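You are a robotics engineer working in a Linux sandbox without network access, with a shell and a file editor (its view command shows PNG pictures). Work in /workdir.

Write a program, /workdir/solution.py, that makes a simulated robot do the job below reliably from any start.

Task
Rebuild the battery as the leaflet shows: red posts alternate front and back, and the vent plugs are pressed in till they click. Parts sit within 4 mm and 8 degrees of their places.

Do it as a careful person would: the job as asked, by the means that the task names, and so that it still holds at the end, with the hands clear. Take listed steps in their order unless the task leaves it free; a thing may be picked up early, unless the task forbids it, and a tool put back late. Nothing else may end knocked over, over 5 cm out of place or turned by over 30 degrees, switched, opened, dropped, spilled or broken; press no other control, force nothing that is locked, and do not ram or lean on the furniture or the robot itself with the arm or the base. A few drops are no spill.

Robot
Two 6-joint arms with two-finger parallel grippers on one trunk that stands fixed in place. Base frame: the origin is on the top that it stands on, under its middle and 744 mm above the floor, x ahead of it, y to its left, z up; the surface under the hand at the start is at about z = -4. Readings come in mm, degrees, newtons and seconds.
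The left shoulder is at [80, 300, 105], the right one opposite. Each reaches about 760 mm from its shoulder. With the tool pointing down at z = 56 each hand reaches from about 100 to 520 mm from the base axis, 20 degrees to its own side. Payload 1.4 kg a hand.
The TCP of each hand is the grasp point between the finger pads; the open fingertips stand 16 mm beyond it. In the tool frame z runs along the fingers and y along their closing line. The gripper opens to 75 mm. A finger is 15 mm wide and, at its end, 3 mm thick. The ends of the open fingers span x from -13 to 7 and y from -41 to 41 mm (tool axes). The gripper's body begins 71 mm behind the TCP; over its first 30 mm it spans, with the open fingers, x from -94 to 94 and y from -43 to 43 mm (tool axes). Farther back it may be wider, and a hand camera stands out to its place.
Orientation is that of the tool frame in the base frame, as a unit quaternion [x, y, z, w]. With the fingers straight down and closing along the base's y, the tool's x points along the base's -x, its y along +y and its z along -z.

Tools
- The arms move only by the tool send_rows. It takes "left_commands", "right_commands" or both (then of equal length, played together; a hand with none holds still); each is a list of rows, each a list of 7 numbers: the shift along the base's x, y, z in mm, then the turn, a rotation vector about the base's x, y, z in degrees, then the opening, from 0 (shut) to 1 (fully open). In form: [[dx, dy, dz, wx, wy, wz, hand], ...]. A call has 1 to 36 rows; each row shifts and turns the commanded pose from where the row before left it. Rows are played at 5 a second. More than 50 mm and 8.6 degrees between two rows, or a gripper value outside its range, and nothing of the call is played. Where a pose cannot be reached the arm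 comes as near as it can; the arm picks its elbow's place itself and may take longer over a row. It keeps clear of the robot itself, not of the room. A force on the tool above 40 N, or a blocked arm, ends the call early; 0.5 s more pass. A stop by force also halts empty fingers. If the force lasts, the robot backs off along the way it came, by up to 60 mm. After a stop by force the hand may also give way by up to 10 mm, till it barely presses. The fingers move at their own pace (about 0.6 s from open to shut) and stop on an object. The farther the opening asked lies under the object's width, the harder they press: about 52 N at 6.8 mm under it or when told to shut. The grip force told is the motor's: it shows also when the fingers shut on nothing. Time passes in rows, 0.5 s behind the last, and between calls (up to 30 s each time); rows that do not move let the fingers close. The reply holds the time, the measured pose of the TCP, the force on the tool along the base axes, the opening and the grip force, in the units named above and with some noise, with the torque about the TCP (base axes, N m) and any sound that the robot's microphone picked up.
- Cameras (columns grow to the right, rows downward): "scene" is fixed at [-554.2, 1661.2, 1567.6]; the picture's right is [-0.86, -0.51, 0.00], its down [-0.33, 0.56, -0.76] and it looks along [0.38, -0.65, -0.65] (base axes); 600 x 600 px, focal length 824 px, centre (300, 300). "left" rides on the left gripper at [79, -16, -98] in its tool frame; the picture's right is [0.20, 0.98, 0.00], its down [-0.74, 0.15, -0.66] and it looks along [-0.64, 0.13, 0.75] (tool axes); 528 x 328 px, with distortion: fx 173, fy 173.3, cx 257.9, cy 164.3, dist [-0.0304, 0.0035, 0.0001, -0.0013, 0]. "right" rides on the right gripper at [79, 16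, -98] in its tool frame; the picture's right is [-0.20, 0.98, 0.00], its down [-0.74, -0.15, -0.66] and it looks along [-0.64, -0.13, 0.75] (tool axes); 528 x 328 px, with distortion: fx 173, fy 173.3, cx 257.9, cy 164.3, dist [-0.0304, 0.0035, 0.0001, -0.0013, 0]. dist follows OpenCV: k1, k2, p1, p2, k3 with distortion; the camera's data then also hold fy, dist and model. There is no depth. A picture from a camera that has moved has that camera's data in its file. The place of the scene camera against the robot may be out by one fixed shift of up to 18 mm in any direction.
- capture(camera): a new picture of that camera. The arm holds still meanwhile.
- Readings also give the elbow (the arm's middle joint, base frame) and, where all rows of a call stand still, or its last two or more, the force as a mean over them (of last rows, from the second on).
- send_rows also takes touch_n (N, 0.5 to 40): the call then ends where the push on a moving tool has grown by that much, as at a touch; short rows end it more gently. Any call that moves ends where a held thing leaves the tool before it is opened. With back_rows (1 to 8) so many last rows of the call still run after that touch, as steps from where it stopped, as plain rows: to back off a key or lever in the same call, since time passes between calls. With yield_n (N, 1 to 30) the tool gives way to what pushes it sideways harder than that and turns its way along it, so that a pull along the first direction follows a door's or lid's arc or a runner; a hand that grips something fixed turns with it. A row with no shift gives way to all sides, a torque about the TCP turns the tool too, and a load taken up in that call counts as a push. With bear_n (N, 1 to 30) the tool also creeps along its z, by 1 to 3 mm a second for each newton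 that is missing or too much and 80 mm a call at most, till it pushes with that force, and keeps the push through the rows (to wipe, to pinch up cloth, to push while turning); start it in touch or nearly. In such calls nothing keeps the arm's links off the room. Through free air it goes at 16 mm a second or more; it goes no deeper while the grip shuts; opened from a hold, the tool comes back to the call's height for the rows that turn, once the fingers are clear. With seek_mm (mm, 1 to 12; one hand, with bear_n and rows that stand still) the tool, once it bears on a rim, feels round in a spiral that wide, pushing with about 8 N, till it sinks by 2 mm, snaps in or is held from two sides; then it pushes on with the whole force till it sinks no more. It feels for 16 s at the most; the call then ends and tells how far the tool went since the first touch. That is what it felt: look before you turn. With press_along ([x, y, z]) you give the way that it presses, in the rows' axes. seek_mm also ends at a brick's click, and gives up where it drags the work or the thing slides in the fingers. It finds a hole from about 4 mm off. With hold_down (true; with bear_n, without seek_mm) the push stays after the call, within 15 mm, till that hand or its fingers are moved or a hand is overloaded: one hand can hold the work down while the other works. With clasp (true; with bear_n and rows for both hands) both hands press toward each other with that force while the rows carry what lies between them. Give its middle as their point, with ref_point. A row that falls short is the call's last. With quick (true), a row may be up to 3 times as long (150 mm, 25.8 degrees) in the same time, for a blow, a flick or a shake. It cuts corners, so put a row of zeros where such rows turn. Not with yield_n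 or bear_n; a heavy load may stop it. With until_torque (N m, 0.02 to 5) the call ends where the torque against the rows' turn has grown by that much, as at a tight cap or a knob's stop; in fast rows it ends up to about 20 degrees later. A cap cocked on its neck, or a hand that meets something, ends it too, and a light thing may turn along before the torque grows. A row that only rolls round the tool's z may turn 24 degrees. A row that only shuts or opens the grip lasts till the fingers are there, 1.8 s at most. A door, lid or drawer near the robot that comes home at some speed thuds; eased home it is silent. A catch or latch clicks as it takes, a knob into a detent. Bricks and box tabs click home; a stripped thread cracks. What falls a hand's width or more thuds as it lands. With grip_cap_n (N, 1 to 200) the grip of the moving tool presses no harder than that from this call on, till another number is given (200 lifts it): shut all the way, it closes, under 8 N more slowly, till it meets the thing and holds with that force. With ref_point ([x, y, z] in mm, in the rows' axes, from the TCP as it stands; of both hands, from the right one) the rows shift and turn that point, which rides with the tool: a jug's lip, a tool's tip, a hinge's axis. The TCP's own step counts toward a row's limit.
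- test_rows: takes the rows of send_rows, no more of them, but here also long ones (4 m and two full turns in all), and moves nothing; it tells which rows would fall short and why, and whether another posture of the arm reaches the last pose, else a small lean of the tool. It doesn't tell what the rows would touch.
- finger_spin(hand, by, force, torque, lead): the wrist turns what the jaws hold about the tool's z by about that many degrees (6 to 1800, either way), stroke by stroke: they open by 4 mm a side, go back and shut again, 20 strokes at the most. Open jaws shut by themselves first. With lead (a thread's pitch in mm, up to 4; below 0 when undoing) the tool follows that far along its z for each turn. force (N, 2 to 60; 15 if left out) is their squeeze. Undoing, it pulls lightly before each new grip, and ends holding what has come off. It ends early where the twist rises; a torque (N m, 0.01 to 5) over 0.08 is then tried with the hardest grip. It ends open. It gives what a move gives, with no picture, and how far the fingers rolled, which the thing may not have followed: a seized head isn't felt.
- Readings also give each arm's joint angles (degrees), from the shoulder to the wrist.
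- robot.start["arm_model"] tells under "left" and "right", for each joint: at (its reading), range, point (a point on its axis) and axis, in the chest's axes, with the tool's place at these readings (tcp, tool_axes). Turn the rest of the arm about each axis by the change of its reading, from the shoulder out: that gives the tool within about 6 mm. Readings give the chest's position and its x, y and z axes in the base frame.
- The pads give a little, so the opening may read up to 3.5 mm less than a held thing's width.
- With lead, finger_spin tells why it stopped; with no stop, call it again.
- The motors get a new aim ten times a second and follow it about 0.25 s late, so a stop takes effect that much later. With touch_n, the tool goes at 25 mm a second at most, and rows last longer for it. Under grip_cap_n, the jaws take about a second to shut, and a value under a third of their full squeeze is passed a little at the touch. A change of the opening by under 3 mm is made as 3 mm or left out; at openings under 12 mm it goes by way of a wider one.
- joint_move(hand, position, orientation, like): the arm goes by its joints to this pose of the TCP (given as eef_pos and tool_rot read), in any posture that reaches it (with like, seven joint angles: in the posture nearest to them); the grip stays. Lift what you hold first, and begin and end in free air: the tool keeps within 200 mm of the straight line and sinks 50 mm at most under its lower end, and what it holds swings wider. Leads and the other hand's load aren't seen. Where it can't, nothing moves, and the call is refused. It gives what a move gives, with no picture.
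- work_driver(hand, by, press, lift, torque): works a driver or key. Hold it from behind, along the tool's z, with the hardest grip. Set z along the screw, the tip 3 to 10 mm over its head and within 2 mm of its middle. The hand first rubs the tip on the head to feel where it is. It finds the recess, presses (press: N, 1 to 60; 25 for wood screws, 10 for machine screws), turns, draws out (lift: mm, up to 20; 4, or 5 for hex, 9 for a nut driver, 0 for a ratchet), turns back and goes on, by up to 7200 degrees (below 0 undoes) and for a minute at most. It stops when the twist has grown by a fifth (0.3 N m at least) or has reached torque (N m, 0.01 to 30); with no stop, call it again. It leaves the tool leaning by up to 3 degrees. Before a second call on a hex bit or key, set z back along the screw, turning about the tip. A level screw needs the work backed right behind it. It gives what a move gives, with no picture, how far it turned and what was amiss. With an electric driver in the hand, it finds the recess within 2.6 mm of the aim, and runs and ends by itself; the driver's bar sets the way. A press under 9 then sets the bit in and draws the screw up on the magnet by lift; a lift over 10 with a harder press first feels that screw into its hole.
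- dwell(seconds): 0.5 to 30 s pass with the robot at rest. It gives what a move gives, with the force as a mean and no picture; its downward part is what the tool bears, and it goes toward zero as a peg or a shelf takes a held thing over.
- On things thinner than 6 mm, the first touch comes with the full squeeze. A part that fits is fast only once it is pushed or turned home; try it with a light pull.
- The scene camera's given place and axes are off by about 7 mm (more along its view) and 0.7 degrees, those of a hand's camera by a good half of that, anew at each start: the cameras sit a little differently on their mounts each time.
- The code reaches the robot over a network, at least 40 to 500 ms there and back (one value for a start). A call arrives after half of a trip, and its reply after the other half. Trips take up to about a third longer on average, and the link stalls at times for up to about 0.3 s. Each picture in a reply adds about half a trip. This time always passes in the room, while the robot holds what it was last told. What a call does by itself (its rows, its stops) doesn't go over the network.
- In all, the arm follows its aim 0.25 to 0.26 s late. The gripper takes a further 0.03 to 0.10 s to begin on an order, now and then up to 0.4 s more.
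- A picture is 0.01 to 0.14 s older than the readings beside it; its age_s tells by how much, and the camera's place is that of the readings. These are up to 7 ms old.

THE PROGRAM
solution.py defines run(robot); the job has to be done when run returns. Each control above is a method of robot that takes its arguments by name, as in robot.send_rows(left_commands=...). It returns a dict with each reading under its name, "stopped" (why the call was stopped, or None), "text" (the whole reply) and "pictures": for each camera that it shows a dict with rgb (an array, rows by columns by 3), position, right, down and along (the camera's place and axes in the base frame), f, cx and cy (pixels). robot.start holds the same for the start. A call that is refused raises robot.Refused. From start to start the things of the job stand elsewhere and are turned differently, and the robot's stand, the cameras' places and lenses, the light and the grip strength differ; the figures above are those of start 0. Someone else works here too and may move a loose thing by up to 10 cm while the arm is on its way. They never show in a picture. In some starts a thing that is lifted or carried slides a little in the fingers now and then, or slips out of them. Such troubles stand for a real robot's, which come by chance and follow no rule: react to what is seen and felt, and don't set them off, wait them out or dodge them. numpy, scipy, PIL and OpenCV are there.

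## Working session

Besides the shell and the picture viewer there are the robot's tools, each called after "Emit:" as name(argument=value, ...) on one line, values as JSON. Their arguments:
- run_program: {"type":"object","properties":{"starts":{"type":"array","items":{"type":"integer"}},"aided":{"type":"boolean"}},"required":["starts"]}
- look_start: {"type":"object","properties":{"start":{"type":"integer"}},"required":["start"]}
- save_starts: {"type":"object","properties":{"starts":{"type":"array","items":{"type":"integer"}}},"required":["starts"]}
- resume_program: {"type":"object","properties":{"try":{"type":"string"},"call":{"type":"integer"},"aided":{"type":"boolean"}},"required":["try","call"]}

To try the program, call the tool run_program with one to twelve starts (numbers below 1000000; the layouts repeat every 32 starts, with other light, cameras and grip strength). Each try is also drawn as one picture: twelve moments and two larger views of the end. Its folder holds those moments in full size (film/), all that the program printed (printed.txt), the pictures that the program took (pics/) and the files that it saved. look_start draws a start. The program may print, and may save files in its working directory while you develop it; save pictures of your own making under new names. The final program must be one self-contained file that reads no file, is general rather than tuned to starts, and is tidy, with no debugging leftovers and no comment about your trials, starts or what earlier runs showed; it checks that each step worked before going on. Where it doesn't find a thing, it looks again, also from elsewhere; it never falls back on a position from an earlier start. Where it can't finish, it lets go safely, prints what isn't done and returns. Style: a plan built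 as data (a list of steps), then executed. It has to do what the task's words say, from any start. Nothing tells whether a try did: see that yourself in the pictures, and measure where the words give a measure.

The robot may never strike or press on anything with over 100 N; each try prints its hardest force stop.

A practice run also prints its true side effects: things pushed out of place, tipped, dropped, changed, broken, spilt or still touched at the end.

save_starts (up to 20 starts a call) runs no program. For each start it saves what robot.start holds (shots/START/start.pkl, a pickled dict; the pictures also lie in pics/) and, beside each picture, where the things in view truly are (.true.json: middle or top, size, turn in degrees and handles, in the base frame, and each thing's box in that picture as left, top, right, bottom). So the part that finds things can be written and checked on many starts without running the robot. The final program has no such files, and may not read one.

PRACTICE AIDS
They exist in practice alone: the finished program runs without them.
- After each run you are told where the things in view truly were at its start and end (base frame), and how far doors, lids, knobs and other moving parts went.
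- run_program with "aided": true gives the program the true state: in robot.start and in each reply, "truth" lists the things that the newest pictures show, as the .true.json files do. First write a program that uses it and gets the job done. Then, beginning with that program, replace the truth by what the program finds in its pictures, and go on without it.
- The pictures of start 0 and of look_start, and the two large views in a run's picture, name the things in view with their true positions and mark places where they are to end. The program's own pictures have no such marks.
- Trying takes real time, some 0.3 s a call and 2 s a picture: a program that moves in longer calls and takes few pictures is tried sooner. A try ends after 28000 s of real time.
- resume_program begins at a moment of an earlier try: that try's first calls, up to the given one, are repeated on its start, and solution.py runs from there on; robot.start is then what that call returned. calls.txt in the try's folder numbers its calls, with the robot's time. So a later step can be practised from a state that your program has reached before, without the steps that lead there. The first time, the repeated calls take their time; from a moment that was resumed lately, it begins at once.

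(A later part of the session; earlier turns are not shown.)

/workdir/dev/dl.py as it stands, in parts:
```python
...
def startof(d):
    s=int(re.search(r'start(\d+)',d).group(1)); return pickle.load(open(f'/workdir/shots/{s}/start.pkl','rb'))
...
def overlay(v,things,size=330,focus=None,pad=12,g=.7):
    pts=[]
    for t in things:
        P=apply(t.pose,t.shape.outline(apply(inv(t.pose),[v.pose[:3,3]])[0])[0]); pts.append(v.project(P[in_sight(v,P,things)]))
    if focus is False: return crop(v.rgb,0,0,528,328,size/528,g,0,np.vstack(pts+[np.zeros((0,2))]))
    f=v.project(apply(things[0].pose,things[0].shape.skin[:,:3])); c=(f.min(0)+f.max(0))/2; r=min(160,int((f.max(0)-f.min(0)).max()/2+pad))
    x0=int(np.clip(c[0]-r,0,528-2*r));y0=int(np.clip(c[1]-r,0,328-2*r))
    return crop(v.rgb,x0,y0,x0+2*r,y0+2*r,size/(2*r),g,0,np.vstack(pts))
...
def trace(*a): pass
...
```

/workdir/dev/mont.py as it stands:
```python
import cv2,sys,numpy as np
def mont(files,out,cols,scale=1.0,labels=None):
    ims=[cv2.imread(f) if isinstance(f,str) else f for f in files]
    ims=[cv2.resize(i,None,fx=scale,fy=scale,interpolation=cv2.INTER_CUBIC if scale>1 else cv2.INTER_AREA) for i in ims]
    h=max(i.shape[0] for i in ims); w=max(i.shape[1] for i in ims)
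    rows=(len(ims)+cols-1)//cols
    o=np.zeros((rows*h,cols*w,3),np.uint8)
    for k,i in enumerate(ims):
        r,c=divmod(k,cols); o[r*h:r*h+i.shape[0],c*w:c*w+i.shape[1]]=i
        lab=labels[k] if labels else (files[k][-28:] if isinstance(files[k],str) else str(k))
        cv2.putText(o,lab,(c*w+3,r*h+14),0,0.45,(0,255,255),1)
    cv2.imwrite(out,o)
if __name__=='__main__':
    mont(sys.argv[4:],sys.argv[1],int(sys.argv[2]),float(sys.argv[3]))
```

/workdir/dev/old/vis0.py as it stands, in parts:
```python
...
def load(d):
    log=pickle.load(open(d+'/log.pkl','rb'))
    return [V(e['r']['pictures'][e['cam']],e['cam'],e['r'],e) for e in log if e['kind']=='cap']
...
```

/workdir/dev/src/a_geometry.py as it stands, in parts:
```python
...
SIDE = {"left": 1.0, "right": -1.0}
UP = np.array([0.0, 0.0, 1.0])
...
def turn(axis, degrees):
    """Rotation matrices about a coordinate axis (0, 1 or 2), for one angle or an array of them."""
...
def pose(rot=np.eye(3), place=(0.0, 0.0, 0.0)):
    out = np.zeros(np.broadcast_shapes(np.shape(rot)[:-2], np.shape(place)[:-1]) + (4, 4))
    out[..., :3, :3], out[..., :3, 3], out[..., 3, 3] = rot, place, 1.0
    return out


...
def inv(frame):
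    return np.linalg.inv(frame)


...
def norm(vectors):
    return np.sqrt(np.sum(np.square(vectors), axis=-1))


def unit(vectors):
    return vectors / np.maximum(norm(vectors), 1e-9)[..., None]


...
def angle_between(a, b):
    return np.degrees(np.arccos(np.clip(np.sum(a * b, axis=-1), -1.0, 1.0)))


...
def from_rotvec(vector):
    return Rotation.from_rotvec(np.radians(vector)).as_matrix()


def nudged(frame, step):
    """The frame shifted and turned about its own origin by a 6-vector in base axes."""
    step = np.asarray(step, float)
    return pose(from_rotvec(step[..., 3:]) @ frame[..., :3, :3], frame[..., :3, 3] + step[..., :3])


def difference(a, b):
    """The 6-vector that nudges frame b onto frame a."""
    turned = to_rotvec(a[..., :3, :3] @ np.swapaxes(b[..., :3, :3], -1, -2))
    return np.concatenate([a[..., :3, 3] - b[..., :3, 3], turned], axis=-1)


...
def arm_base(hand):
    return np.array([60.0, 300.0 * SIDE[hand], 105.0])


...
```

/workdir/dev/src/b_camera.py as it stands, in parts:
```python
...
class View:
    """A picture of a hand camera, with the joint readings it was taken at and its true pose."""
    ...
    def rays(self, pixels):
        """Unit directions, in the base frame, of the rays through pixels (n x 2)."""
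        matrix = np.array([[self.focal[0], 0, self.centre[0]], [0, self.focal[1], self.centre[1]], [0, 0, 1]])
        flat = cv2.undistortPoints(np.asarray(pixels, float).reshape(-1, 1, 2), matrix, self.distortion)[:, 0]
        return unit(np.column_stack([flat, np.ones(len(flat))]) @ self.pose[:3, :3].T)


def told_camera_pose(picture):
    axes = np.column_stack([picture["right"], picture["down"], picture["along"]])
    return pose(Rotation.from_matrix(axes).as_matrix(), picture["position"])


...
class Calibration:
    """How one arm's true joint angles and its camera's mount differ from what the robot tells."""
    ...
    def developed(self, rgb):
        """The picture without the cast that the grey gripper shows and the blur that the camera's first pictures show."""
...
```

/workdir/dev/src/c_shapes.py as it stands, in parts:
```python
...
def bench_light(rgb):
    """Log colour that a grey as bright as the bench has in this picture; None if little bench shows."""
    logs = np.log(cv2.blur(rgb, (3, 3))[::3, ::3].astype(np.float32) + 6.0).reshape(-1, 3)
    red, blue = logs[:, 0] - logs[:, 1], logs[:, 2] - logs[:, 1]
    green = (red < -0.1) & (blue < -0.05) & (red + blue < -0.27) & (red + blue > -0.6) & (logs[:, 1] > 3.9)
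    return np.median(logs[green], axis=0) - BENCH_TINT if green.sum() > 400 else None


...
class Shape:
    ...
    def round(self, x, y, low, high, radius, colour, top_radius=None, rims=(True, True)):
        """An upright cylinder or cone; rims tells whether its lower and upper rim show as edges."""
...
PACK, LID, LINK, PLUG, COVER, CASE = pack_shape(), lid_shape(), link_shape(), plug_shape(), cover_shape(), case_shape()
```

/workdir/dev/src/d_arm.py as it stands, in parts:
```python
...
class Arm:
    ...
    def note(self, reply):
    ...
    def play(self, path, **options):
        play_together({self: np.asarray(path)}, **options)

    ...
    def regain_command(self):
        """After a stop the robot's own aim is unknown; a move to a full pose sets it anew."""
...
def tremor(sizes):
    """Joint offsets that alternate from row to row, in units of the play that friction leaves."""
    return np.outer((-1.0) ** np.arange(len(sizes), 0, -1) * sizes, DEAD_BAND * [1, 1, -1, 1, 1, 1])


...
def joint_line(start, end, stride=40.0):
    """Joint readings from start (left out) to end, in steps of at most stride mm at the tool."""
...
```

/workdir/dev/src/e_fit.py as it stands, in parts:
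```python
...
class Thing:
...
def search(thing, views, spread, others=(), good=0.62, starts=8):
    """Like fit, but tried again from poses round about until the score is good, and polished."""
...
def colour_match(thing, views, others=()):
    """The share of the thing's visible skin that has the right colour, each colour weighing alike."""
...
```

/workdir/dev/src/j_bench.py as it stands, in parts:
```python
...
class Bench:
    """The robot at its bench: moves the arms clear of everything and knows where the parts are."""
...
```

View /tmp/m.png

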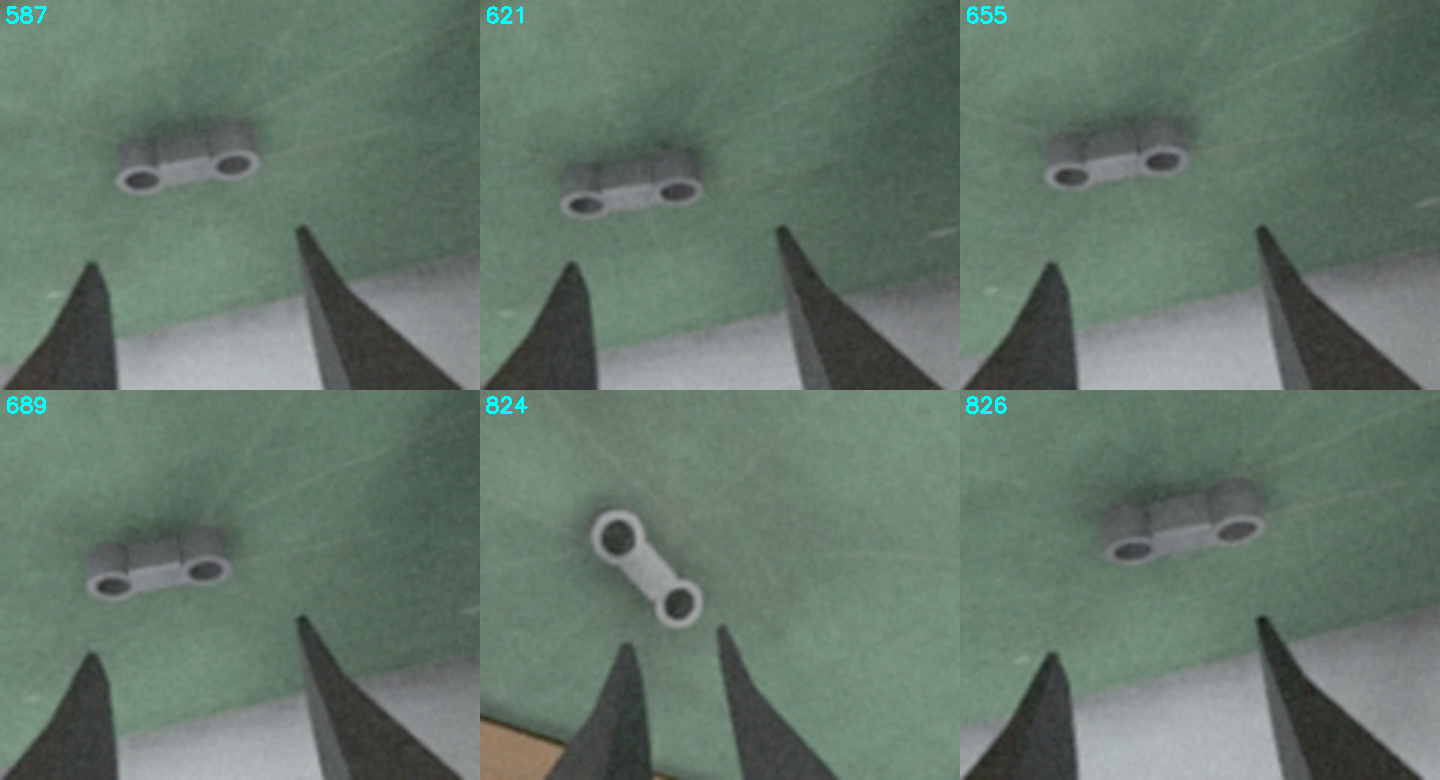

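```bash
cd /workdir; sed -n 55,136p dev/src/e_fit.py; grep -n "def at_rest" -A16 dev/src/f_scene.py; grep -n "^class View" -A32 dev/src/b_camera.py; cat dev/sn.py | head -20
```

```text
    points, colours, darker = points[pick], colours[pick], darker[pick]
    steps = np.stack([0 * points, tangents[pick] @ rot.T, unit(outward[pick]) @ rot.T, *(0 * points + a for a in np.eye(3))])
    moved = view.project(points + 0.1 * steps)
    pixels, moved = moved[0], 10.0 * (moved[1:] - moved[0])
    along = unit(moved[0])
    across = along[:, ::-1] * [1, -1]
    across *= np.where(np.sum(across * moved[1], 1) < 0, -1, 1)[:, None]
    by_shift = np.sum(moved[2:] * across, 2).T
    slopes = np.hstack([by_shift, np.radians(np.cross(points - thing.place, by_shift))])

    reaches = np.clip(2.5 * norm(slopes @ spread), 2.0, 24.0) + 2.0
    reach = np.percentile(reaches, 95)
    pitch = 0.5 if reach < 9.0 else 1.0
    offsets = np.arange(-round(reach / pitch), round(reach / pitch) + 1) * pitch
    lines = pixels[:, None] + offsets[:, None] * across[:, None]
    profile = np.mean([sample(view.rgb, lines + side * along[:, None]) for side in (-0.8, 0.0, 0.8)], 0, np.float32)
    change = ndimage.gaussian_filter1d(profile, 0.55 / pitch, axis=1, order=1, mode="nearest") / pitch
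    lighter = change.mean(2)
    steepness = np.sqrt(lighter ** 2 + 1.5 * np.sum((change - lighter[..., None]) ** 2, 2))
    before, here, after = steepness[:, :-2], steepness[:, 1:-1], steepness[:, 2:]
    peak = (here > before) & (here >= after) & (sample(view.clear, lines[:, 1:-1], cv2.INTER_NEAREST) > 0)
    row, column = np.nonzero(peak)
    inside = profile[row, np.maximum(column + 1 - round(1.5 / pitch), 0)]
    match = colour_classes(inside, view.light)[np.arange(len(row)), colours[row]]
    contrast = (here[peak] / (1.5 + 0.03 * profile[row, column + 1].mean(1))) ** 2
    strength = np.zeros_like(here)
    strength[peak] = (contrast / (1.0 + contrast) * (0.25 + 0.75 * match)
                      * np.where(darker[row] * lighter[row, column + 1] > 0, 0.3, 1.0))
    places = offsets[1:-1] + pitch * np.clip(0.5 * (before - after) / np.minimum(before + after - 2 * here, -1e-6), -1, 1)
    best = np.argsort(-strength / (1.0 + 0.6 * (places / reaches[:, None]) ** 2), axis=1)[:, :5]
    weight = np.minimum(norm(moved[0]) / norm(by_shift), 1.0)
    return slopes, np.take_along_axis(places, best, 1), np.take_along_axis(strength, best, 1), weight


def fit(thing, views, spread, others=(), limit=450):
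    """The thing moved to where its edges best meet those in the views, with the share that does as score.

    spread holds the standard deviations of its pose: six in base axes, or the columns of a matrix."""
    spread = np.diag(spread) if np.ndim(spread) == 1 else spread
    found, state = Thing(thing.shape, thing.pose), np.zeros(spread.shape[1])
    chance = np.random.default_rng(0)
    for share, draws in ((1.0, 500), (0.3, 100), (0.0, 1)):
        clues = [edge_clues(view, found, others, share * spread, max(60, limit // len(views))) for view in views]
        if not any(clues):
            return Thing(thing.shape, thing.pose)
        slopes, places, strengths, weights = (np.concatenate(c).astype(np.float32) for c in zip(*filter(None, clues)))
        slopes = slopes @ spread.astype(np.float32)
        places, strengths = (places + (slopes @ state)[:, None]).T[:, None].astype(np.float32), strengths.T[:, None]
        weights *= min(1.0, 60.0 / weights.sum())

        def agreement(states, blur):
            misses = places - (states @ slopes.T).astype(np.float32)
            return strengths * np.exp(np.maximum(-0.5 * (misses / np.float32(blur)) ** 2, -30.0))

        def merit(states, blur):
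            return agreement(states, blur).max(0) @ weights - 0.3 * np.sum(states ** 2, 1)

        blur = float(np.clip(0.45 * share * np.median(norm(slopes)), 0.8, 3.0))
        states = state + share * chance.normal(size=(draws, len(state))) * np.linspace(0, 1.7, draws)[:, None] ** 0.5
        states = states[np.argsort(-merit(states, blur))[:10]]
        for blur in np.geomspace(blur, 0.6, 9):
            votes = agreement(states, blur)
            aims = np.sum(votes ** 2 * places, 0) / (np.sum(votes ** 2, 0) + 1e-12)
            pulls = (votes.max(0) * weights / blur ** 2)[:, None, :] * slopes.T
            states = np.linalg.solve(pulls @ slopes + 0.6 * np.eye(len(state)), pulls @ aims[..., None])[..., 0]
        state = states[np.argmax(merit(states, 0.8))]
        found = Thing(thing.shape, nudged(thing.pose, spread @ state),
                      float(agreement(state[None], 0.9).max(0)[0] @ weights / weights.sum()))
    return found


def search(thing, views, spread, others=(), good=0.62, starts=8):
    """Like fit, but tried again from poses round about until the score is good, and polished."""
    spread = np.diag(spread) if np.ndim(spread) == 1 else spread
    best, chance = fit(thing, views, spread, others), np.random.default_rng(1)
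    for k in range(starts):
        if best.score < good:
            start = nudged(thing.pose, spread @ chance.normal(size=spread.shape[1]) * (0.6 + 0.15 * k))
            best = max(best, fit(Thing(thing.shape, start), views, spread, others), key=lambda each: each.score)
    return max(best, fit(best, views, 0.5 * spread, others), key=lambda each: each.score - 0.03 * (each is best))


192:def at_rest(thing, views, others):
193-    """A plug or cover on end or on its side, whichever suits the views; aslant only if that is clearly better.
194-    Far views tell most by the patch of colour; a single close one by the edges, and it favours what was believed."""
195-    def merit(each):
196-        alike = each.pose[:3, 2] @ thing.pose[:3, 2] > 0.95
197-        unlikely = each is thing or (each.place[2] > 16.0 and each.pose[2, 2] < 0.85)
198-        weights = (0.2, 0.8, 0.04, -0.06) if len(views) == 1 else (1.0, 0.55, 0.01, -0.06)
199-        return np.dot(weights, (patch_match(each, views, others), each.score, alike, unlikely))
200-
201-    if thing.shape not in (PLUG, COVER) or not views:
202-        return thing
203-    middle, spread = shift(z=4.2 * (thing.shape is PLUG)), [2.5, 2.5, 0.8 if len(views) == 1 else 2.5, 1.0, 1.0, 12.0]
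204-    sides = [turn(2, np.arange(0.0, 360.0, 30.0)) @ turn(0, tilt) for tilt in (90.0, PLUG_PROPPED)[:1 + (thing.shape is PLUG)]]
205-    rests = pose(np.vstack([turn(0, [0.0, 180.0]), *sides]), (thing.pose @ middle)[:3, 3]) @ inv(middle)
206-    plainly_upright = thing.pose[2, 2] > 0.98 and thing.score > 0.71 + 0.13 / len(views)
207-    fits = [judged(fit(Thing(thing.shape, rest), views, spread, others), views, others) for rest in rests[:1 if plainly_upright else None]]
208-    thing.fits = [(merit(each), each) for each in fits + [thing]]  #DEV
7:class View:
8-    """A picture of a hand camera, with the joint readings it was taken at and its true pose."""
9-
10-    def __init__(self, hand, picture, calibration, load):
11-        self.hand, self.rgb, self.load = hand, calibration.developed(picture["rgb"]), load
12-        self.focal = np.array([picture["f"], picture.get("fy", picture["f"])])
13-        self.centre = np.array([picture["cx"], picture["cy"]])
14-        self.distortion = np.array(picture.get("dist", np.zeros(5)), float)
15-        self.joints = inverse(hand, told_camera_pose(picture) @ inv(calibration.told_mount))
16-        self.pose = calibration.true_tool(self.joints, load) @ calibration.mount
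17-        self.clear = np.ones(self.rgb.shape[:2], np.uint8)
18-        self.light = bench_light(self.rgb)
19-
20-    def project(self, points):
21-        """Pixel coordinates of points in the base frame."""
22-        local = (points - self.pose[:3, 3]) @ self.pose[:3, :3]
23-        depth = np.maximum(local[..., 2], 1e-3)
24-        x, y = local[..., 0] / depth, local[..., 1] / depth
25-        k1, k2, p1, p2, _ = self.distortion
26-        r2 = np.minimum(x * x + y * y, 6.0)
27-        gain = 1.0 + r2 * (k1 + k2 * r2) + 2 * (p1 * np.clip(y, -3, 3) + p2 * np.clip(x, -3, 3))
28-        return np.stack([x * gain + p2 * r2, y * gain + p1 * r2], -1) * self.focal + self.centre
29-
30-    def rays(self, pixels):
31-        """Unit directions, in the base frame, of the rays through pixels (n x 2)."""
32-        matrix = np.array([[self.focal[0], 0, self.centre[0]], [0, self.focal[1], self.centre[1]], [0, 0, 1]])
33-        flat = cv2.undistortPoints(np.asarray(pixels, float).reshape(-1, 1, 2), matrix, self.distortion)[:, 0]
34-        return unit(np.column_stack([flat, np.ones(len(flat))]) @ self.pose[:3, :3].T)
35-
36-
37-def told_camera_pose(picture):
38-    axes = np.column_stack([picture["right"], picture["down"], picture["along"]])
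39-    return pose(Rotation.from_matrix(axes).as_matrix(), picture["position"])
from dl import *
d=glob.glob('/workdir/runs/'+sys.argv[1])[0]; lo,hi=int(sys.argv[2]),int(sys.argv[3]); full=len(sys.argv)>4
f=open(d+'/snaps.pkl','rb'); ims=[];lab=[]
fs=sorted(glob.glob(d+'/pics/*.png'),key=lambda f:int(f.split('/')[-1].split('_')[0])); fs=[f for f in fs if '/000_' not in f]
while True:
    try: tag,n,P,fo,c,di,cl,th=pickle.load(f)
    except EOFError: break
    if not lo<=n<=hi: continue
    v=View.__new__(View); v.pose,v.focal,v.centre,v.distortion=P,fo,c,di; v.rgb=cv2.imread(fs[n-1])[...,::-1].copy(); v.clear=np.unpackbits(cl).reshape(328,528)
    T=[Thing(BYNAME[a],b,s) for a,b,s in th]
    ims.append(overlay(v,T,600,False) if full else overlay(v,T,300,pad=22)); lab.append('%d %s '%(n,tag)+' '.join('%.2f'%t.score for t in T[:2]))
mont(ims,'/workdir/view/a.png',3 if full else 6,1,lab)
```

```bash
cd /workdir/dev; cat dl.py | head -30; grep -n "^class Calibration" -A28 src/b_camera.py | cut -c1-150
cat > q60.py <<'E'
from dl import *
import json
def pic(f):
    p=json.load(open(f+'.json')); p['rgb']=cv2.imread(f+'.png')[...,::-1].copy(); return p
d='/workdir/runs/043_start1082/pics/'
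def view(n):
    p=pic(d+'%d_right'%n); v=View.__new__(View); v.pose=told_camera_pose(p); v.focal=np.array([p['f'],p.get('fy',p['f'])]); v.centre=np.array([p['cx'],p['cy']]); v.distortion=np.array(p['dist']); v.rgb=p['rgb']; v.clear=np.ones((328,528),np.uint8); v.light=bench_light(v.rgb); return v
for n,px in ((587,(188,170)),(621,(632,197)),(655,(1117-960,168)),(689,(160,578-390)),(826,(1185-960,540-390))):
    v=view(n); r=v.rays([[190+px[0]/3,60+px[1]/3]])[0]; o=v.pose[:3,3]
    c=o+r*(6-o[2])/r[2]-[0,0,5]
    t=search(Thing(LINK,pose(turn(2,-102),c)),[v],[4,4,4,3,3,4.],good=.9)
    print(n,t.place,round(t.score,2),'colour',round(colour_match(t,[v]),2),'light',v.light)
    rng=np.random.default_rng(0); lean=1+40/LINK.radius
    for off in (0,4,8,12,16):
        a=b=0
        for k in range(8):
            g=Thing(LINK,nudged(t.pose,np.r_[off*np.cos(k*np.pi/4),off*np.sin(k*np.pi/4),rng.normal(),0,0,3*rng.normal()]))
            s=search(g,[v],[3,3,.8,lean,lean,4.],starts=4); a+=s.score>.5 and norm(s.place-t.place)<4
            s=search(g,[v],2.5*np.array([3,3,.8,lean,lean,4.]),starts=8); b+=s.score>.5 and norm(s.place-t.place)<4
        print('   off',off,'now',a,'wide',b)
E
python3 q60.py
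```

```text
import os; os.environ['OPENBLAS_NUM_THREADS']='1'
import glob,pickle,json,re,time,sys,os
for _f in sorted(glob.glob('/workdir/dev/src/*.py')): exec(compile(open(_f).read(),_f,'exec'))
from mont import mont
np.set_printoptions(precision=2,suppress=True,linewidth=220)
def startof(d):
    s=int(re.search(r'start(\d+)',d).group(1)); return pickle.load(open(f'/workdir/shots/{s}/start.pkl','rb'))
def loadp(d):
    st=startof(d); cal={h:Calibration(h,st) for h in SIDE}; out=[]
    for f in sorted(glob.glob(d+'/pics/*.png'),key=lambda f:int(f.split('/')[-1].split('_')[0])):
        h=f[:-4].split('_')[-1]
        if h=='scene': continue
        p=json.load(open(f[:-3]+'json')); p['rgb']=cv2.imread(f)[...,::-1].copy()
        v=View(h,p,cal[h],0.); v.file=f; out.append(v)
    return out,cal
def truth(d):
    s=int(re.search(r'start(\d+)',d).group(1))%32; return json.load(open(f'/workdir/shots/{s}/pics/000_scene.true.json'))['things']
def loadc(d):
    vs,cal=loadp(d); Ps,err,P=pickle.load(open(d+'/cal.pkl','rb'))
    for h in SIDE: cal[h].errors=err[h]
    for v in vs: v.pose=cal[v.hand].true_tool(v.joints)@cal[v.hand].mount
    for v,p in zip(vs,Ps): v.pose=p
    return vs,cal
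def crop(rgb,x0,y0,x1,y1,s,gamma=1.0,grid=10,pts=None):
    im=cv2.resize((255*(rgb[y0:y1,x0:x1,::-1]/255.)**gamma).astype(np.uint8),None,fx=s,fy=s,interpolation=cv2.INTER_CUBIC)
    if grid:
        for x in range(-(-x0//grid)*grid,x1,grid):
            X=int((x-x0+.5)*s); cv2.putText(im,str(x),(X-10,10),0,.35,(0,255,255))
            for y in range(-(-y0//grid)*grid,y1,grid):
                Y=int((y-y0+.5)*s); cv2.circle(im,(X,Y),1,(0,255,255),-1)
52:class Calibration:
53-    """How one arm's true joint angles and its camera's mount differ from what the robot tells."""
54-
55-    SAG = np.array([0.0, 0.045, 0.08, 0.4, 0.9, 0.8])
56-    SPREAD = np.ravel([[3.0, 3.0, 3.0, 0.3, 0.3, 0.3],          # the camera's mount
57-                       [1.5, 1.5, 1.5, 3.0, 3.0, 3.0],          # the joints' zeros
58-                       [0.01, 0.05, 0.05, 0.4, 0.4, 0.4],       # their sag, in degrees for each N m
59-                       [15.0, 6.0, 6.0, 1.2, 1.2, 0.01]])       # the arm's foot
60-
61-    def __init__(self, hand, start):
62-        model = start["arm_model"][hand]
63-        tool = pose(Rotation.from_matrix(np.transpose(model["tool_axes"])).as_matrix(), start[hand + "_eef_pos"])
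64-        self.hand = hand
65-        self.told_mount = inv(tool) @ told_camera_pose(start["pictures"][hand])
66-        self.errors, self.sharpness = np.zeros(len(self.SPREAD)), []
67-        gripper = np.asarray(start["pictures"][hand]["rgb"])[-50:, 220:310].mean((0, 1)) + 15.0
68-        self.gains = np.float32(gripper[1] / gripper)
69-
70-    def developed(self, rgb):
71-        """The picture without the cast that the grey gripper shows and the blur that the camera's first pictures show."""
72-        rgb = np.float32(rgb) * self.gains
73-        if len(self.sharpness) < 32:
74-            fine, coarse = (ndimage.gaussian_gradient_magnitude(rgb.mean(2), scale) for scale in (0.7, 2.0))
75-            edges = (fine >= np.percentile(fine, 98)) & (fine == ndimage.maximum_filter(fine, 3))
76-            self.sharpness.append(np.median(fine[edges] / (coarse[edges] + 1e-3)))
77-        amount = 2.0 * ramp(-np.median(self.sharpness), -2.95, -2.0)
78-        return np.clip(rgb + amount * (rgb - cv2.GaussianBlur(rgb, (0, 0), 1.0)) + 0.5, 0, 255).astype(np.uint8)
79-
80-    @property
587 [ 661.57 -547.03    6.34] 0.53 colour 1.0 light [4.61 4.64 4.64]
   off 0 now 3 wide 0
   off 4 now 3 wide 0
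   off 8 now 1 wide 0
   off 12 now 2 wide 0
   off 16 now 0 wide 1
621 [ 808.63 -371.11   11.64] 0.27 colour 1.0 light [4.57 4.61 4.59]
   off 0 now 0 wide 0
   off 4 now 0 wide 0
   off 8 now 0 wide 0
   off 12 now 0 wide 0
   off 16 now 0 wide 0
655 [ 660.01 -549.89    4.11] 0.55 colour 1.0 light [4.57 4.62 4.6 ]
   off 0 now 7 wide 0
   off 4 now 6 wide 0
   off 8 now 6 wide 0
   off 12 now 4 wide 0
   off 16 now 0 wide 1
689 [ 668.46 -564.      1.81] 0.52 colour 1.0 light [4.6  4.63 4.62]
   off 0 now 8 wide 5
   off 4 now 8 wide 3
   off 8 now 4 wide 1
   off 12 now 2 wide 0
   off 16 now 0 wide 0
826 [ 659.88 -541.32    2.44] 0.55 colour 1.0 light [4.52 4.55 4.54]
   off 0 now 8 wide 0
   off 4 now 8 wide 0
   off 8 now 3 wide 1
   off 12 now 1 wide 1
   off 16 now 0 wide 1
```

```bash
cd /workdir/dev; cat > q60.py <<'E'
from dl import *
import json
def pic(f):
    p=json.load(open(f+'.json')); p['rgb']=cv2.imread(f+'.png')[...,::-1].copy(); return p
d='/workdir/runs/043_start1082/pics/'
st=startof('start26'); cal=Calibration('right',st)
g=pic(d+'000_right')['rgb'][-50:,220:310].mean((0,1))+15; cal.gains=np.float32(g[1]/g)
for f in sorted(glob.glob(d+'0*_right.png'))[1:33]: cal.developed(pic(f[:-4])['rgb'])
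print('sharp',np.median(cal.sharpness))
ims=[];lab=[]
for n,px in ((587,(188,170)),(621,(152,197)),(655,(1117-960,168)),(689,(160,578-390)),(826,(1185-960,540-390))):
    v=View('right',pic(d+'%d_right'%n),cal,0.); r=v.rays([[190+px[0]/3,60+px[1]/3]])[0]; o=v.pose[:3,3]
    ax=unit(np.cross(r,UP))
    t=max((search(Thing(LINK,pose(from_rotvec(ax*a)@turn(2,-102),o+r*D-[0,0,5])),[v],[3,3,3,3,3,4.],starts=2) for D in (135,145,155,165,175) for a in (0,4,8)),key=lambda t:t.score)
    print(n,t.place,round(t.score,2),'tilt',angle_between(t.pose[:3,2],UP).round(1),'colour',round(colour_match(t,[v]),2))
    ims.append(overlay(v,[t],300,pad=22)); lab.append('%d %.2f'%(n,t.score))
    G=pose(turn(2,-102),[628,-523,1.])@inv(t.pose); v.pose=G@v.pose; t.pose=G@t.pose
    rng=np.random.default_rng(0); lean=1+40/LINK.radius
    for dz in (0,-4,4,8):
      out=[]
      for off in (0,6,12):
        a=b=0
        for k in range(6):
            g=Thing(LINK,nudged(t.pose,np.r_[off*np.cos(k*np.pi/3),off*np.sin(k*np.pi/3),dz,0,0,3*rng.normal()]))
            s=search(g,[v],[3,3,.8,lean,lean,4.],starts=4); a+=s.score>.5
            s=search(g,[v],[7,7,3,lean,lean,6.],starts=8); b+=s.score>.58
        out.append('off %d now %d wide %d'%(off,a,b))
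      print('   dz',dz,out)
mont(ims,'/workdir/view/a.png',5,1,lab)
E
python3 q60.py
```

```text
sharp 2.5506616
587 [ 637.1  -537.03    7.94] 0.8 tilt 5.6 colour 1.0
   dz 0 ['off 0 now 6 wide 6', 'off 6 now 6 wide 6', 'off 12 now 3 wide 6']
   dz -4 ['off 0 now 6 wide 6', 'off 6 now 6 wide 6', 'off 12 now 2 wide 6']
   dz 4 ['off 0 now 6 wide 6', 'off 6 now 6 wide 6', 'off 12 now 2 wide 6']
   dz 8 ['off 0 now 6 wide 6', 'off 6 now 4 wide 6', 'off 12 now 2 wide 5']
621 [ 636.08 -542.67   10.42] 0.8 tilt 5.2 colour 0.98
   dz 0 ['off 0 now 6 wide 6', 'off 6 now 6 wide 6', 'off 12 now 3 wide 6']
   dz -4 ['off 0 now 6 wide 6', 'off 6 now 6 wide 6', 'off 12 now 2 wide 6']
   dz 4 ['off 0 now 6 wide 6', 'off 6 now 6 wide 6', 'off 12 now 1 wide 5']
   dz 8 ['off 0 now 6 wide 6', 'off 6 now 4 wide 6', 'off 12 now 2 wide 6']
655 [ 634.75 -538.09    6.96] 0.81 tilt 5.3 colour 0.98
   dz 0 ['off 0 now 6 wide 6', 'off 6 now 6 wide 6', 'off 12 now 4 wide 6']
   dz -4 ['off 0 now 6 wide 6', 'off 6 now 6 wide 6', 'off 12 now 2 wide 6']
   dz 4 ['off 0 now 6 wide 6', 'off 6 now 6 wide 6', 'off 12 now 3 wide 6']
   dz 8 ['off 0 now 6 wide 6', 'off 6 now 3 wide 6', 'off 12 now 2 wide 5']
689 [ 637.53 -543.78    9.42] 0.81 tilt 6.1 colour 0.99
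   dz 0 ['off 0 now 6 wide 6', 'off 6 now 6 wide 6', 'off 12 now 3 wide 6']
   dz -4 ['off 0 now 6 wide 6', 'off 6 now 6 wide 6', 'off 12 now 2 wide 6']
   dz 4 ['off 0 now 6 wide 6', 'off 6 now 6 wide 6', 'off 12 now 2 wide 6']
   dz 8 ['off 0 now 6 wide 6', 'off 6 now 3 wide 6', 'off 12 now 1 wide 6']
826 [ 632.52 -528.56    4.64] 0.78 tilt 4.4 colour 0.99
   dz 0 ['off 0 now 6 wide 6', 'off 6 now 6 wide 6', 'off 12 now 2 wide 5']
   dz -4 ['off 0 now 6 wide 6', 'off 6 now 6 wide 6', 'off 12 now 2 wide 6']
   dz 4 ['off 0 now 6 wide 6', 'off 6 now 6 wide 6', 'off 12 now 1 wide 5']
   dz 8 ['off 0 now 6 wide 6', 'off 6 now 4 wide 6', 'off 12 now 1 wide 5']
```

View /workdir/view/a.png

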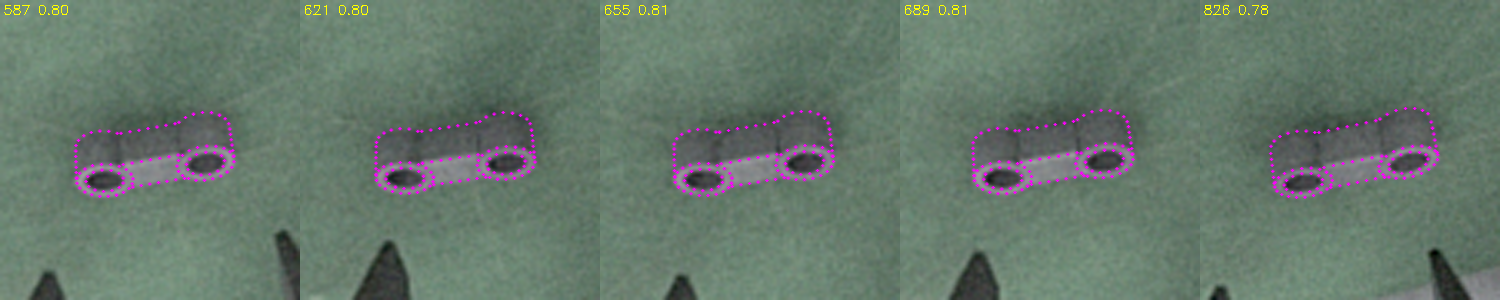

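```bash
cd /workdir; for n in 587 621 655 689 826; do python3 -c "
import json;j=json.load(open('runs/043_start1082/pics/${n}_right.json'));print($n,j.get('age_s'),j['position'])"; done; sed -n '532,533p;565,566p;598,599p;631,632p;765,766p' runs/043_start1082/calls.txt | paste - -
python3 - <<'E'
import glob,re,json,numpy as np
rows=[]
for d in sorted(glob.glob('/workdir/runs/03[0-8]_*')):
    try: L=open(d+'/trace.txt').read().splitlines()
    except: continue
    if not any('SURVEY' in l for l in L): continue
    fs=sorted(glob.glob(d+'/pics/*.json'),key=lambda s:int(s.split('/')[-1].split('_')[0]))[3:]
    for l in L:
        m=re.search(r'== (.*) (left|right) \[(.*?)\]',l)
        if m: name,hand,p=m.group(1),m.group(2),np.array(m.group(3).split(),float)
        m=re.match(r'\d+/(\d+) t\d+  look ([\d.]+) \[(.*?)\] T\[(.*?)\]',l)
        if m and float(m.group(2))>.58:
            e=np.array(m.group(4).split(),float); c=np.array(m.group(3).split(),float); r=p[:2]-[60,300 if hand=='left' else -300]; R=np.linalg.norm(r); t=np.array([-r[1],r[0]])/R*(1 if hand=='left' else -1)
            rows.append((R,json.load(open(fs[int(m.group(1))-1])).get('age_s',0),e[:2]@t,c[:2]@t,c[:2]@r/R))
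a=np.array(rows); print(len(a))
for lo,hi in ((0,200),(200,300),(300,400),(400,500),(500,800)):
    for al,ah in ((0,.06),(.06,1)):
        b=a[(a[:,0]>lo)&(a[:,0]<=hi)&(a[:,1]>=al)&(a[:,1]<ah)]
        if len(b): print(lo,hi,'age',al,len(b),'true-belief tang',b[:,2].mean().round(1),b[:,2].std().round(1),'corr tang',b[:,3].mean().round(1),b[:,3].std().round(1),'rad',b[:,4].mean().round(1),b[:,4].std().round(1))
E
```

```text
587 0.094 [502.9, -480.3, 100.7]
621 0.1 [506.6, -477.2, 99.4]
655 0.117 [504.4, -474.3, 99.7]
689 0.111 [507.4, -479.6, 99.6]
826 0.099 [503.0, -491.5, 78.7]
532 1171.7 s send_rows	533 1172.2 s capture
565 1238.9 s send_rows	566 1239.4 s capture
598 1309.6 s send_rows	599 1310.0 s capture
631 1379.2 s send_rows	632 1379.6 s capture
765 1605.8 s send_rows	766 1606.3 s capture
376
0 200 age 0 42 true-belief tang -0.3 0.8 corr tang 0.2 1.0 rad 0.6 0.7
0 200 age 0.06 13 true-belief tang -0.0 0.9 corr tang -0.1 1.1 rad -0.0 1.2
200 300 age 0 44 true-belief tang -0.2 1.0 corr tang 0.2 1.3 rad 0.2 1.1
200 300 age 0.06 36 true-belief tang 0.1 0.9 corr tang 0.1 1.3 rad 0.3 1.8
300 400 age 0 77 true-belief tang -0.0 1.1 corr tang 0.0 1.2 rad 0.2 1.4
300 400 age 0.06 45 true-belief tang -0.1 1.0 corr tang 0.1 1.8 rad 0.8 1.1
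400 500 age 0 53 true-belief tang 0.0 1.1 corr tang 0.0 1.2 rad 0.8 1.2
400 500 age 0.06 31 true-belief tang 0.3 0.9 corr tang -0.2 1.1 rad 0.9 0.7
500 800 age 0 26 true-belief tang -0.6 1.6 corr tang 1.1 1.5 rad 0.7 1.2
500 800 age 0.06 9 true-belief tang -0.9 1.6 corr tang 1.1 1.7 rad 0.9 1.1
```

```bash
cd /workdir/dev; cat > q61.py <<'E'
from dl import *
rows=[]
for d in sorted(glob.glob('/workdir/runs/03[0-8]_*')):
    try: f=open(d+'/log.pkl','rb')
    except: continue
    L=[]
    while True:
        try: L.append(pickle.load(f))
        except Exception: break
    st=L[0][2]
    if 'arm_model' not in st or 'left' not in st['pictures'] or 'right' not in st['pictures']: continue
    T=lambda r,h:pose(Rotation.from_quat(r[h+'_tool_rot']).as_matrix(),r[h+'_eef_pos'])
    M={h:inv(T(st,h))@told_camera_pose(st['pictures'][h]) for h in SIDE}
    for k,((n0,k0,r0),(n1,k1,r1)) in enumerate(zip(L,L[1:])):
        if n0=='send_rows' and n1=='capture':
            h=k1['camera']; a=(T(r0,h)@M[h])[:3,3]; p=r1['pictures'][h]; b=np.array(p['position'])
            c=np.array(k0.get(h+'_commands',[[0]*7]*3))
            rows.append((norm(b-a),d[-14:],k+1,round(norm(np.array(r0[h+'_eef_pos'][:2])-arm_base(h)[:2])),(b-a).round(1),p.get('age_s'),norm(c[-6:,:3]).round()))
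rows.sort(key=lambda r:-r[0]); print(len(rows),np.percentile([r[0] for r in rows],[50,90,99,99.9]))
for r in rows[:16]: print(*r[1:])
E
python3 q61.py
```

```text
3098 [0.39 0.66 0.99 1.59]
ns/030_start49 330 653 [-0.4 -0.9 -2.8] 0.029 [38. 38. 38. 23. 23.  0.]
s/038_start117 184 400 [1.3 0.7 0.9] 0.07 [16. 13. 11.  8.  6.  3.]
s/038_start120 334 223 [1.3 0.5 0.9] 0.018 [12. 12. 12.]
ns/030_start61 324 417 [ 1.  -1.2 -0.1] 0.096 [38. 38. 38. 38. 38.  0.]
ns/030_start61 330 419 [ 0.7 -0.8 -1.1] 0.104 [34. 34. 34. 34. 34.  0.]
ns/037_start39 93 241 [-0.4  1.3 -0.5] 0.049 [24. 24. 24. 24.  0.]
s/038_start120 153 266 [ 0.7 -0.4  1.1] 0.044 [11. 11. 11. 11. 11.]
s/038_start120 42 420 [ 1.2 -0.4  0.6] 0.041 [34. 34. 34. 34. 34.  0.]
ns/030_start61 204 241 [1.2 0.7 0.1] 0.078 [24. 24. 24. 24.  0.]
ns/030_start55 60 417 [ 0.5 -1.2 -0.3] 0.107 [34. 34. 34. 34. 34.  0.]
ns/030_start49 573 325 [ 1.  -0.8 -0.1] 0.028 [14. 12.  9.  7.  5.  2.]
s/038_start116 668 416 [-0.8  0.6  0.8] 0.031 [34. 34. 34. 34. 34.  0.]
s/038_start120 128 285 [ 1.  -0.5  0.6] 0.022 [11.  9.  8.  6.  4.  2.]
ns/030_start55 291 246 [-1.2 -0.  -0. ] 0.117 [36. 36. 36. 36. 36.  0.]
ns/030_start49 33 416 [-0.4  1.1 -0.1] 0.027 [34. 34. 34. 34. 34.  0.]
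ns/038_start50 33 419 [-0.4  0.9 -0.6] 0.029 [34. 34. 34. 34. 34.  0.]
```

```bash
cd /workdir; cat > solution.py <<'E'
def show(r):
    print([l for l in r.get('text').splitlines() if l.startswith(('right_eef','right_joint')) or 'stop' in l or 'reach' in l or 'heard' in l],[p['position'] for p in r.get('pictures',{}).values()])
    for t in r.get('truth') or []:
        if 'link' in t['name'] and t['centre'][0]>550: print(t)
def run(robot):
    show(robot.start)
    show(robot.capture(camera='right')); show(robot.dwell(seconds=2)); show(robot.capture(camera='right'))
E
```

```text
(no output)
```

Emit:
resume_program(try="043_start1082", call=631, aided=true)

```text
start 1082: the program ran to its end; ended at 1384 s after 3 calls; force stops 0; side effects: none; picture: runs/044_start1082/film.png
truly, at the start (base frame, mm): lead plate pack middle [150.0, 23.0, 51.0], turned -96.0 degrees; lead plate pack middle [588.0, 38.0, 51.0], turned 98.0 degrees; lead plate pack middle [300.0, -32.0, 59.0], turned -83.0 degrees; lead plate pack middle [446.0, -166.0, 51.0], turned 70.0 degrees; lead plate pack middle [175.0, -206.0, 51.0], turned -158.0 degrees; lead plate pack middle [552.0, 103.0, 51.0], turned 122.0 degrees; battery lid middle [499.0, -494.0, 22.0], turned -83.0 degrees; lead link middle [500.0, -284.0, 1.0], turned -136.0 degrees; lead link middle [247.0, -290.0, 1.0], turned 96.0 degrees; lead link middle [141.0, -517.0, 1.0], turned -31.0 degrees; lead link middle [628.0, -523.0, 1.0], turned -102.0 degrees; lead link middle [297.0, -408.0, 7.0], turned 150.0 degrees; plus terminal cover middle [259.0, -596.0, 7.0], turned -170.0 degrees; vent plug middle [425.0, -236.0, 6.0], turned 142.0 degrees; vent plug middle [399.0, -446.0, 14.0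], turned 97.0 degrees; vent plug middle [404.0, -486.0, 14.0], turned 97.0 degrees
truly, at the end (base frame, mm): lead plate pack middle [340.0, -187.0, 57.0], turned 97.0 degrees; lead plate pack middle [353.0, -302.0, 57.0], turned 97.0 degrees; lead plate pack middle [342.0, -216.0, 57.0], turned -83.0 degrees; lead plate pack middle [345.0, -245.0, 57.0], turned 97.0 degrees; lead plate pack middle [335.0, -159.0, 57.0], turned -83.0 degrees; lead plate pack middle [350.0, -273.0, 57.0], turned -83.0 degrees; battery lid middle [344.0, -230.0, 94.0], turned -83.0 degrees; lead link middle [323.0, -262.0, 101.0], turned -83.0 degrees; lead link middle [363.0, -170.0, 101.0], turned -83.0 degrees; lead link middle [368.0, -227.0, 101.0], turned 97.0 degrees; lead link middle [628.0, -523.0, 1.0], turned -102.0 degrees; lead link middle [316.0, -205.0, 101.0], turned -83.0 degrees; plus terminal cover middle [259.0, -596.0, 7.0], turned -170.0 degrees; vent plug middle [425.0, -236.0, 6.0], turned 142.0 degrees; vent plug middle [398.0, -446.0, 14.0], turned 96.0 degrees; vent plug middle [403.0, -486.0, 14.0], turned 96.0 degrees
['right_eef_pos: [620.6, -525.8, 67.4]', 'right_joint angles: [-22.4, 61.4, 0.0, 29.6, 52.8, 86.1, -7.8]'] []
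{'name': 'lead link', 'centre': [628.0, -523.0, 1.0], 'size': [45.0, 16.0, 11.0], 'yaw': -102.0, 'tilt': 0, 'foot_top_z': [-4.0, 7.0]}
[] [array([ 507.4, -479.8,   99.8])]
{'name': 'lead link', 'centre': [628.0, -523.0, 1.0], 'size': [45.0, 16.0, 11.0], 'yaw': -102.0, 'tilt': 0, 'foot_top_z': [-4.0, 7.0]}
['right_eef_pos: [620.5, -525.7, 67.3]', 'right_joint angles: [-22.4, 61.4, 0.0, 29.6, 52.8, 86.1, -7.8]'] []
{'name': 'lead link', 'centre': [628.0, -523.0, 1.0], 'size': [45.0, 16.0, 11.0], 'yaw': -102.0, 'tilt': 0, 'foot_top_z': [-4.0, 7.0]}
[] [array([ 507.4, -479.8,   99.8])]
{'name': 'lead link', 'centre': [628.0, -523.0, 1.0], 'size': [45.0, 16.0, 11.0], 'yaw': -102.0, 'tilt': 0, 'foot_top_z': [-4.0, 7.0]}
```

```bash
cd /workdir; cp dev/old/final2.py solution.py; ls runs/044_start1082/pics; cd dev; cat > q62.py <<'E'
from dl import *
def pic(f):
    p=json.load(open(f+'.json')); p['rgb']=cv2.imread(f+'.png')[...,::-1].copy(); return p
d='/workdir/runs/043_start1082/pics/'
st=startof('start26'); cal=Calibration('right',st)
ims=[];lab=[]
for f in [d+'%d_right'%n for n in (587,621,689,824,826)]+[x[:-4] for x in sorted(glob.glob('/workdir/runs/044_start1082/pics/*_right.png'))][-1:]:
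    p=pic(f); v=View('right',p,cal,0.); print(f[-14:],v.joints,difference(v.pose,told_camera_pose(p)))
    v.pose=told_camera_pose(p)
    ims.append(overlay(v,[Thing(LINK,pose(turn(2,-102),[628,-523,1.]))],400,pad=40)); lab.append(f[-9:])
mont(ims,'/workdir/view/a.png',3,1,lab)
E
python3 q62.py; grep -n "^def inverse" -A32 src/a_geometry.py | cut -d- -f2- | cut -c1-160
```

```text
690_right.json
690_right.png
692_right.json
692_right.png
pics/587_right [-22.62  57.49  36.84  48.83   3.67   7.96] [-2.16  0.88 -6.07  0.5   1.23 -0.01]
pics/621_right [-21.98  61.88  28.78  53.97   3.56   8.38] [-2.01  0.79 -6.05  0.48  1.23 -0.01]
pics/689_right [-22.38  61.4   29.65  52.87   3.83   7.84] [-2.04  0.82 -6.1   0.49  1.23 -0.01]
pics/824_right [ -29.2    58.59   36.68   59.84    5.33 -103.09] [-0.26  0.07 -8.51  0.53  1.1  -0.02]
pics/826_right [-24.16  50.64  54.48  32.03   7.2    8.63] [-2.86  1.24 -6.34  0.54  1.27 -0.02]
pics/692_right [-22.4   61.49  29.43  52.99   3.85   7.87] [-2.04  0.82 -6.1   0.49  1.23 -0.01]
145:def inverse(hand, tool):
    """Joint angles for one tool pose or an array of them; beyond the arm's length, those that come nearest."""
    rot = tool[..., :3, :3]
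    wrist = tool[..., :3, 3] - rot @ WRIST_TO_TCP - arm_base(hand)
    swing = heading(wrist)
    rest = turn(2, -swing) @ rot @ TOOL_DOWN
    pitch = np.arctan2(rest[..., 0, 2], rest[..., 2, 2])
    lean = np.degrees(np.arcsin(np.clip(-rest[..., 1, 2], -1.0, 1.0)))
    roll = np.degrees(np.arctan2(rest[..., 1, 0], rest[..., 1, 1]))
    out = norm(wrist[..., :2]) - 20.0 + WRIST_DROP * np.sin(pitch)
    rise = wrist[..., 2] + WRIST_DROP * np.cos(pitch)
    fore = norm(FOREARM)
    span = np.clip(np.hypot(out, rise), 40.0, UPPER_ARM + fore - 3.0)
    shoulder = np.degrees(np.arctan2(out, rise)
                          - np.arccos((UPPER_ARM ** 2 + span ** 2 - fore ** 2) / (2 * UPPER_ARM * span)))
    elbow = 180.0 + np.degrees(np.arctan2(FOREARM[2], FOREARM[0])
                               - np.arccos((UPPER_ARM ** 2 + fore ** 2 - span ** 2) / (2 * UPPER_ARM * fore)))
    return np.stack([swing, shoulder, elbow, np.degrees(pitch) + 180.0 - shoulder - elbow, lean, roll], -1)


def joint_margin(joints):
    """Degrees left to the nearest joint limit; far below zero where there is no solution."""
    return np.nan_to_num(np.minimum(joints - JOINT_LOW, JOINT_HIGH - joints), nan=-999.0).min(axis=-1)


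def gravity_torques(points, axes, tool, load):
    """Torques (N m) of the links' weight, and of a load (kg) at the TCP, about the joints."""
    masses = np.array([1.24, 0.85, 0.46, 0.35, 0.7, load])
    shoulder, elbow, knuckle, wrist = (points[..., k, :] for k in (1, 2, 3, 4))
    centres = np.stack([(shoulder + elbow) / 2, (elbow + knuckle) / 2, (knuckle + 3 * wrist) / 4, wrist,
                        wrist + tool[..., :3, :3] @ [8.0, 0.0, 70.0], tool[..., :3, 3]], -2)
    carried = masses * (np.arange(6)[None, :] + 1 >= np.arange(6)[:, None])
    lever = carried @ centres - carried.sum(1)[:, None] * points
```

View /workdir/view/a.png

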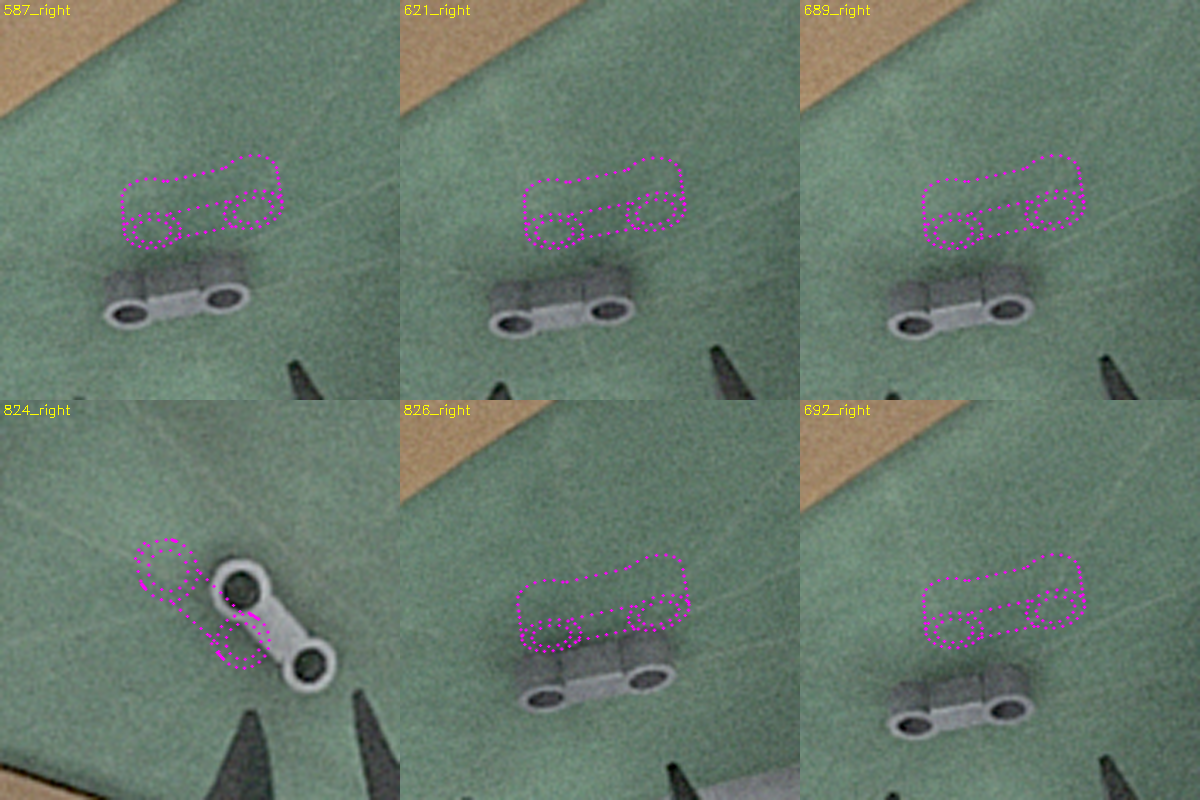

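```bash
cd /workdir/dev; cat > x9.py <<'E'
def run(robot):
    import pickle
    now=robot.start; st=pickle.load(open('/workdir/shots/26/start.pkl','rb'))
    class R:
        start=st
        def __getattr__(s,n): return getattr(robot,n)
    bench=Bench(R()); arm=bench.arms[1]
    for a in bench.arms: a.note(now); a.opening=a.width; a.aim=a.joints; a.adrift=True
    arm.regain_command(); q=arm.joints.copy(); q=np.array([-23.,57.5,36.8,48.8,3.7,8.]); e=np.eye(6)
    cap=lambda: robot.capture(camera='right')
    arm.play([q]*2); arm.play(q+tremor([2.0, 1.7, 1.4, 1.1, 0.85, 0.6, 0.0])); cap()
    for s in (-1,1):
        arm.play([q+s*k*e[0] for k in (2,4,4,3,2,1,0,0)]); cap()
    for s in (-1,1):
        arm.play([q+s*k*e[4] for k in (4,8,8,6,4,2,0,0)]); cap()
    arm.play(joint_line(q,np.array([-23.,61.4,29.65,52.9,3.8,7.8]))); cap()
    arm.play(joint_line(arm.aim,np.array([-23.,48,54.48,34.03,7.2,8.63]))); cap()
E
cat src/*.py x9.py | grep -v '#DEV' > ../solution.py
```

```text
(no output)
```

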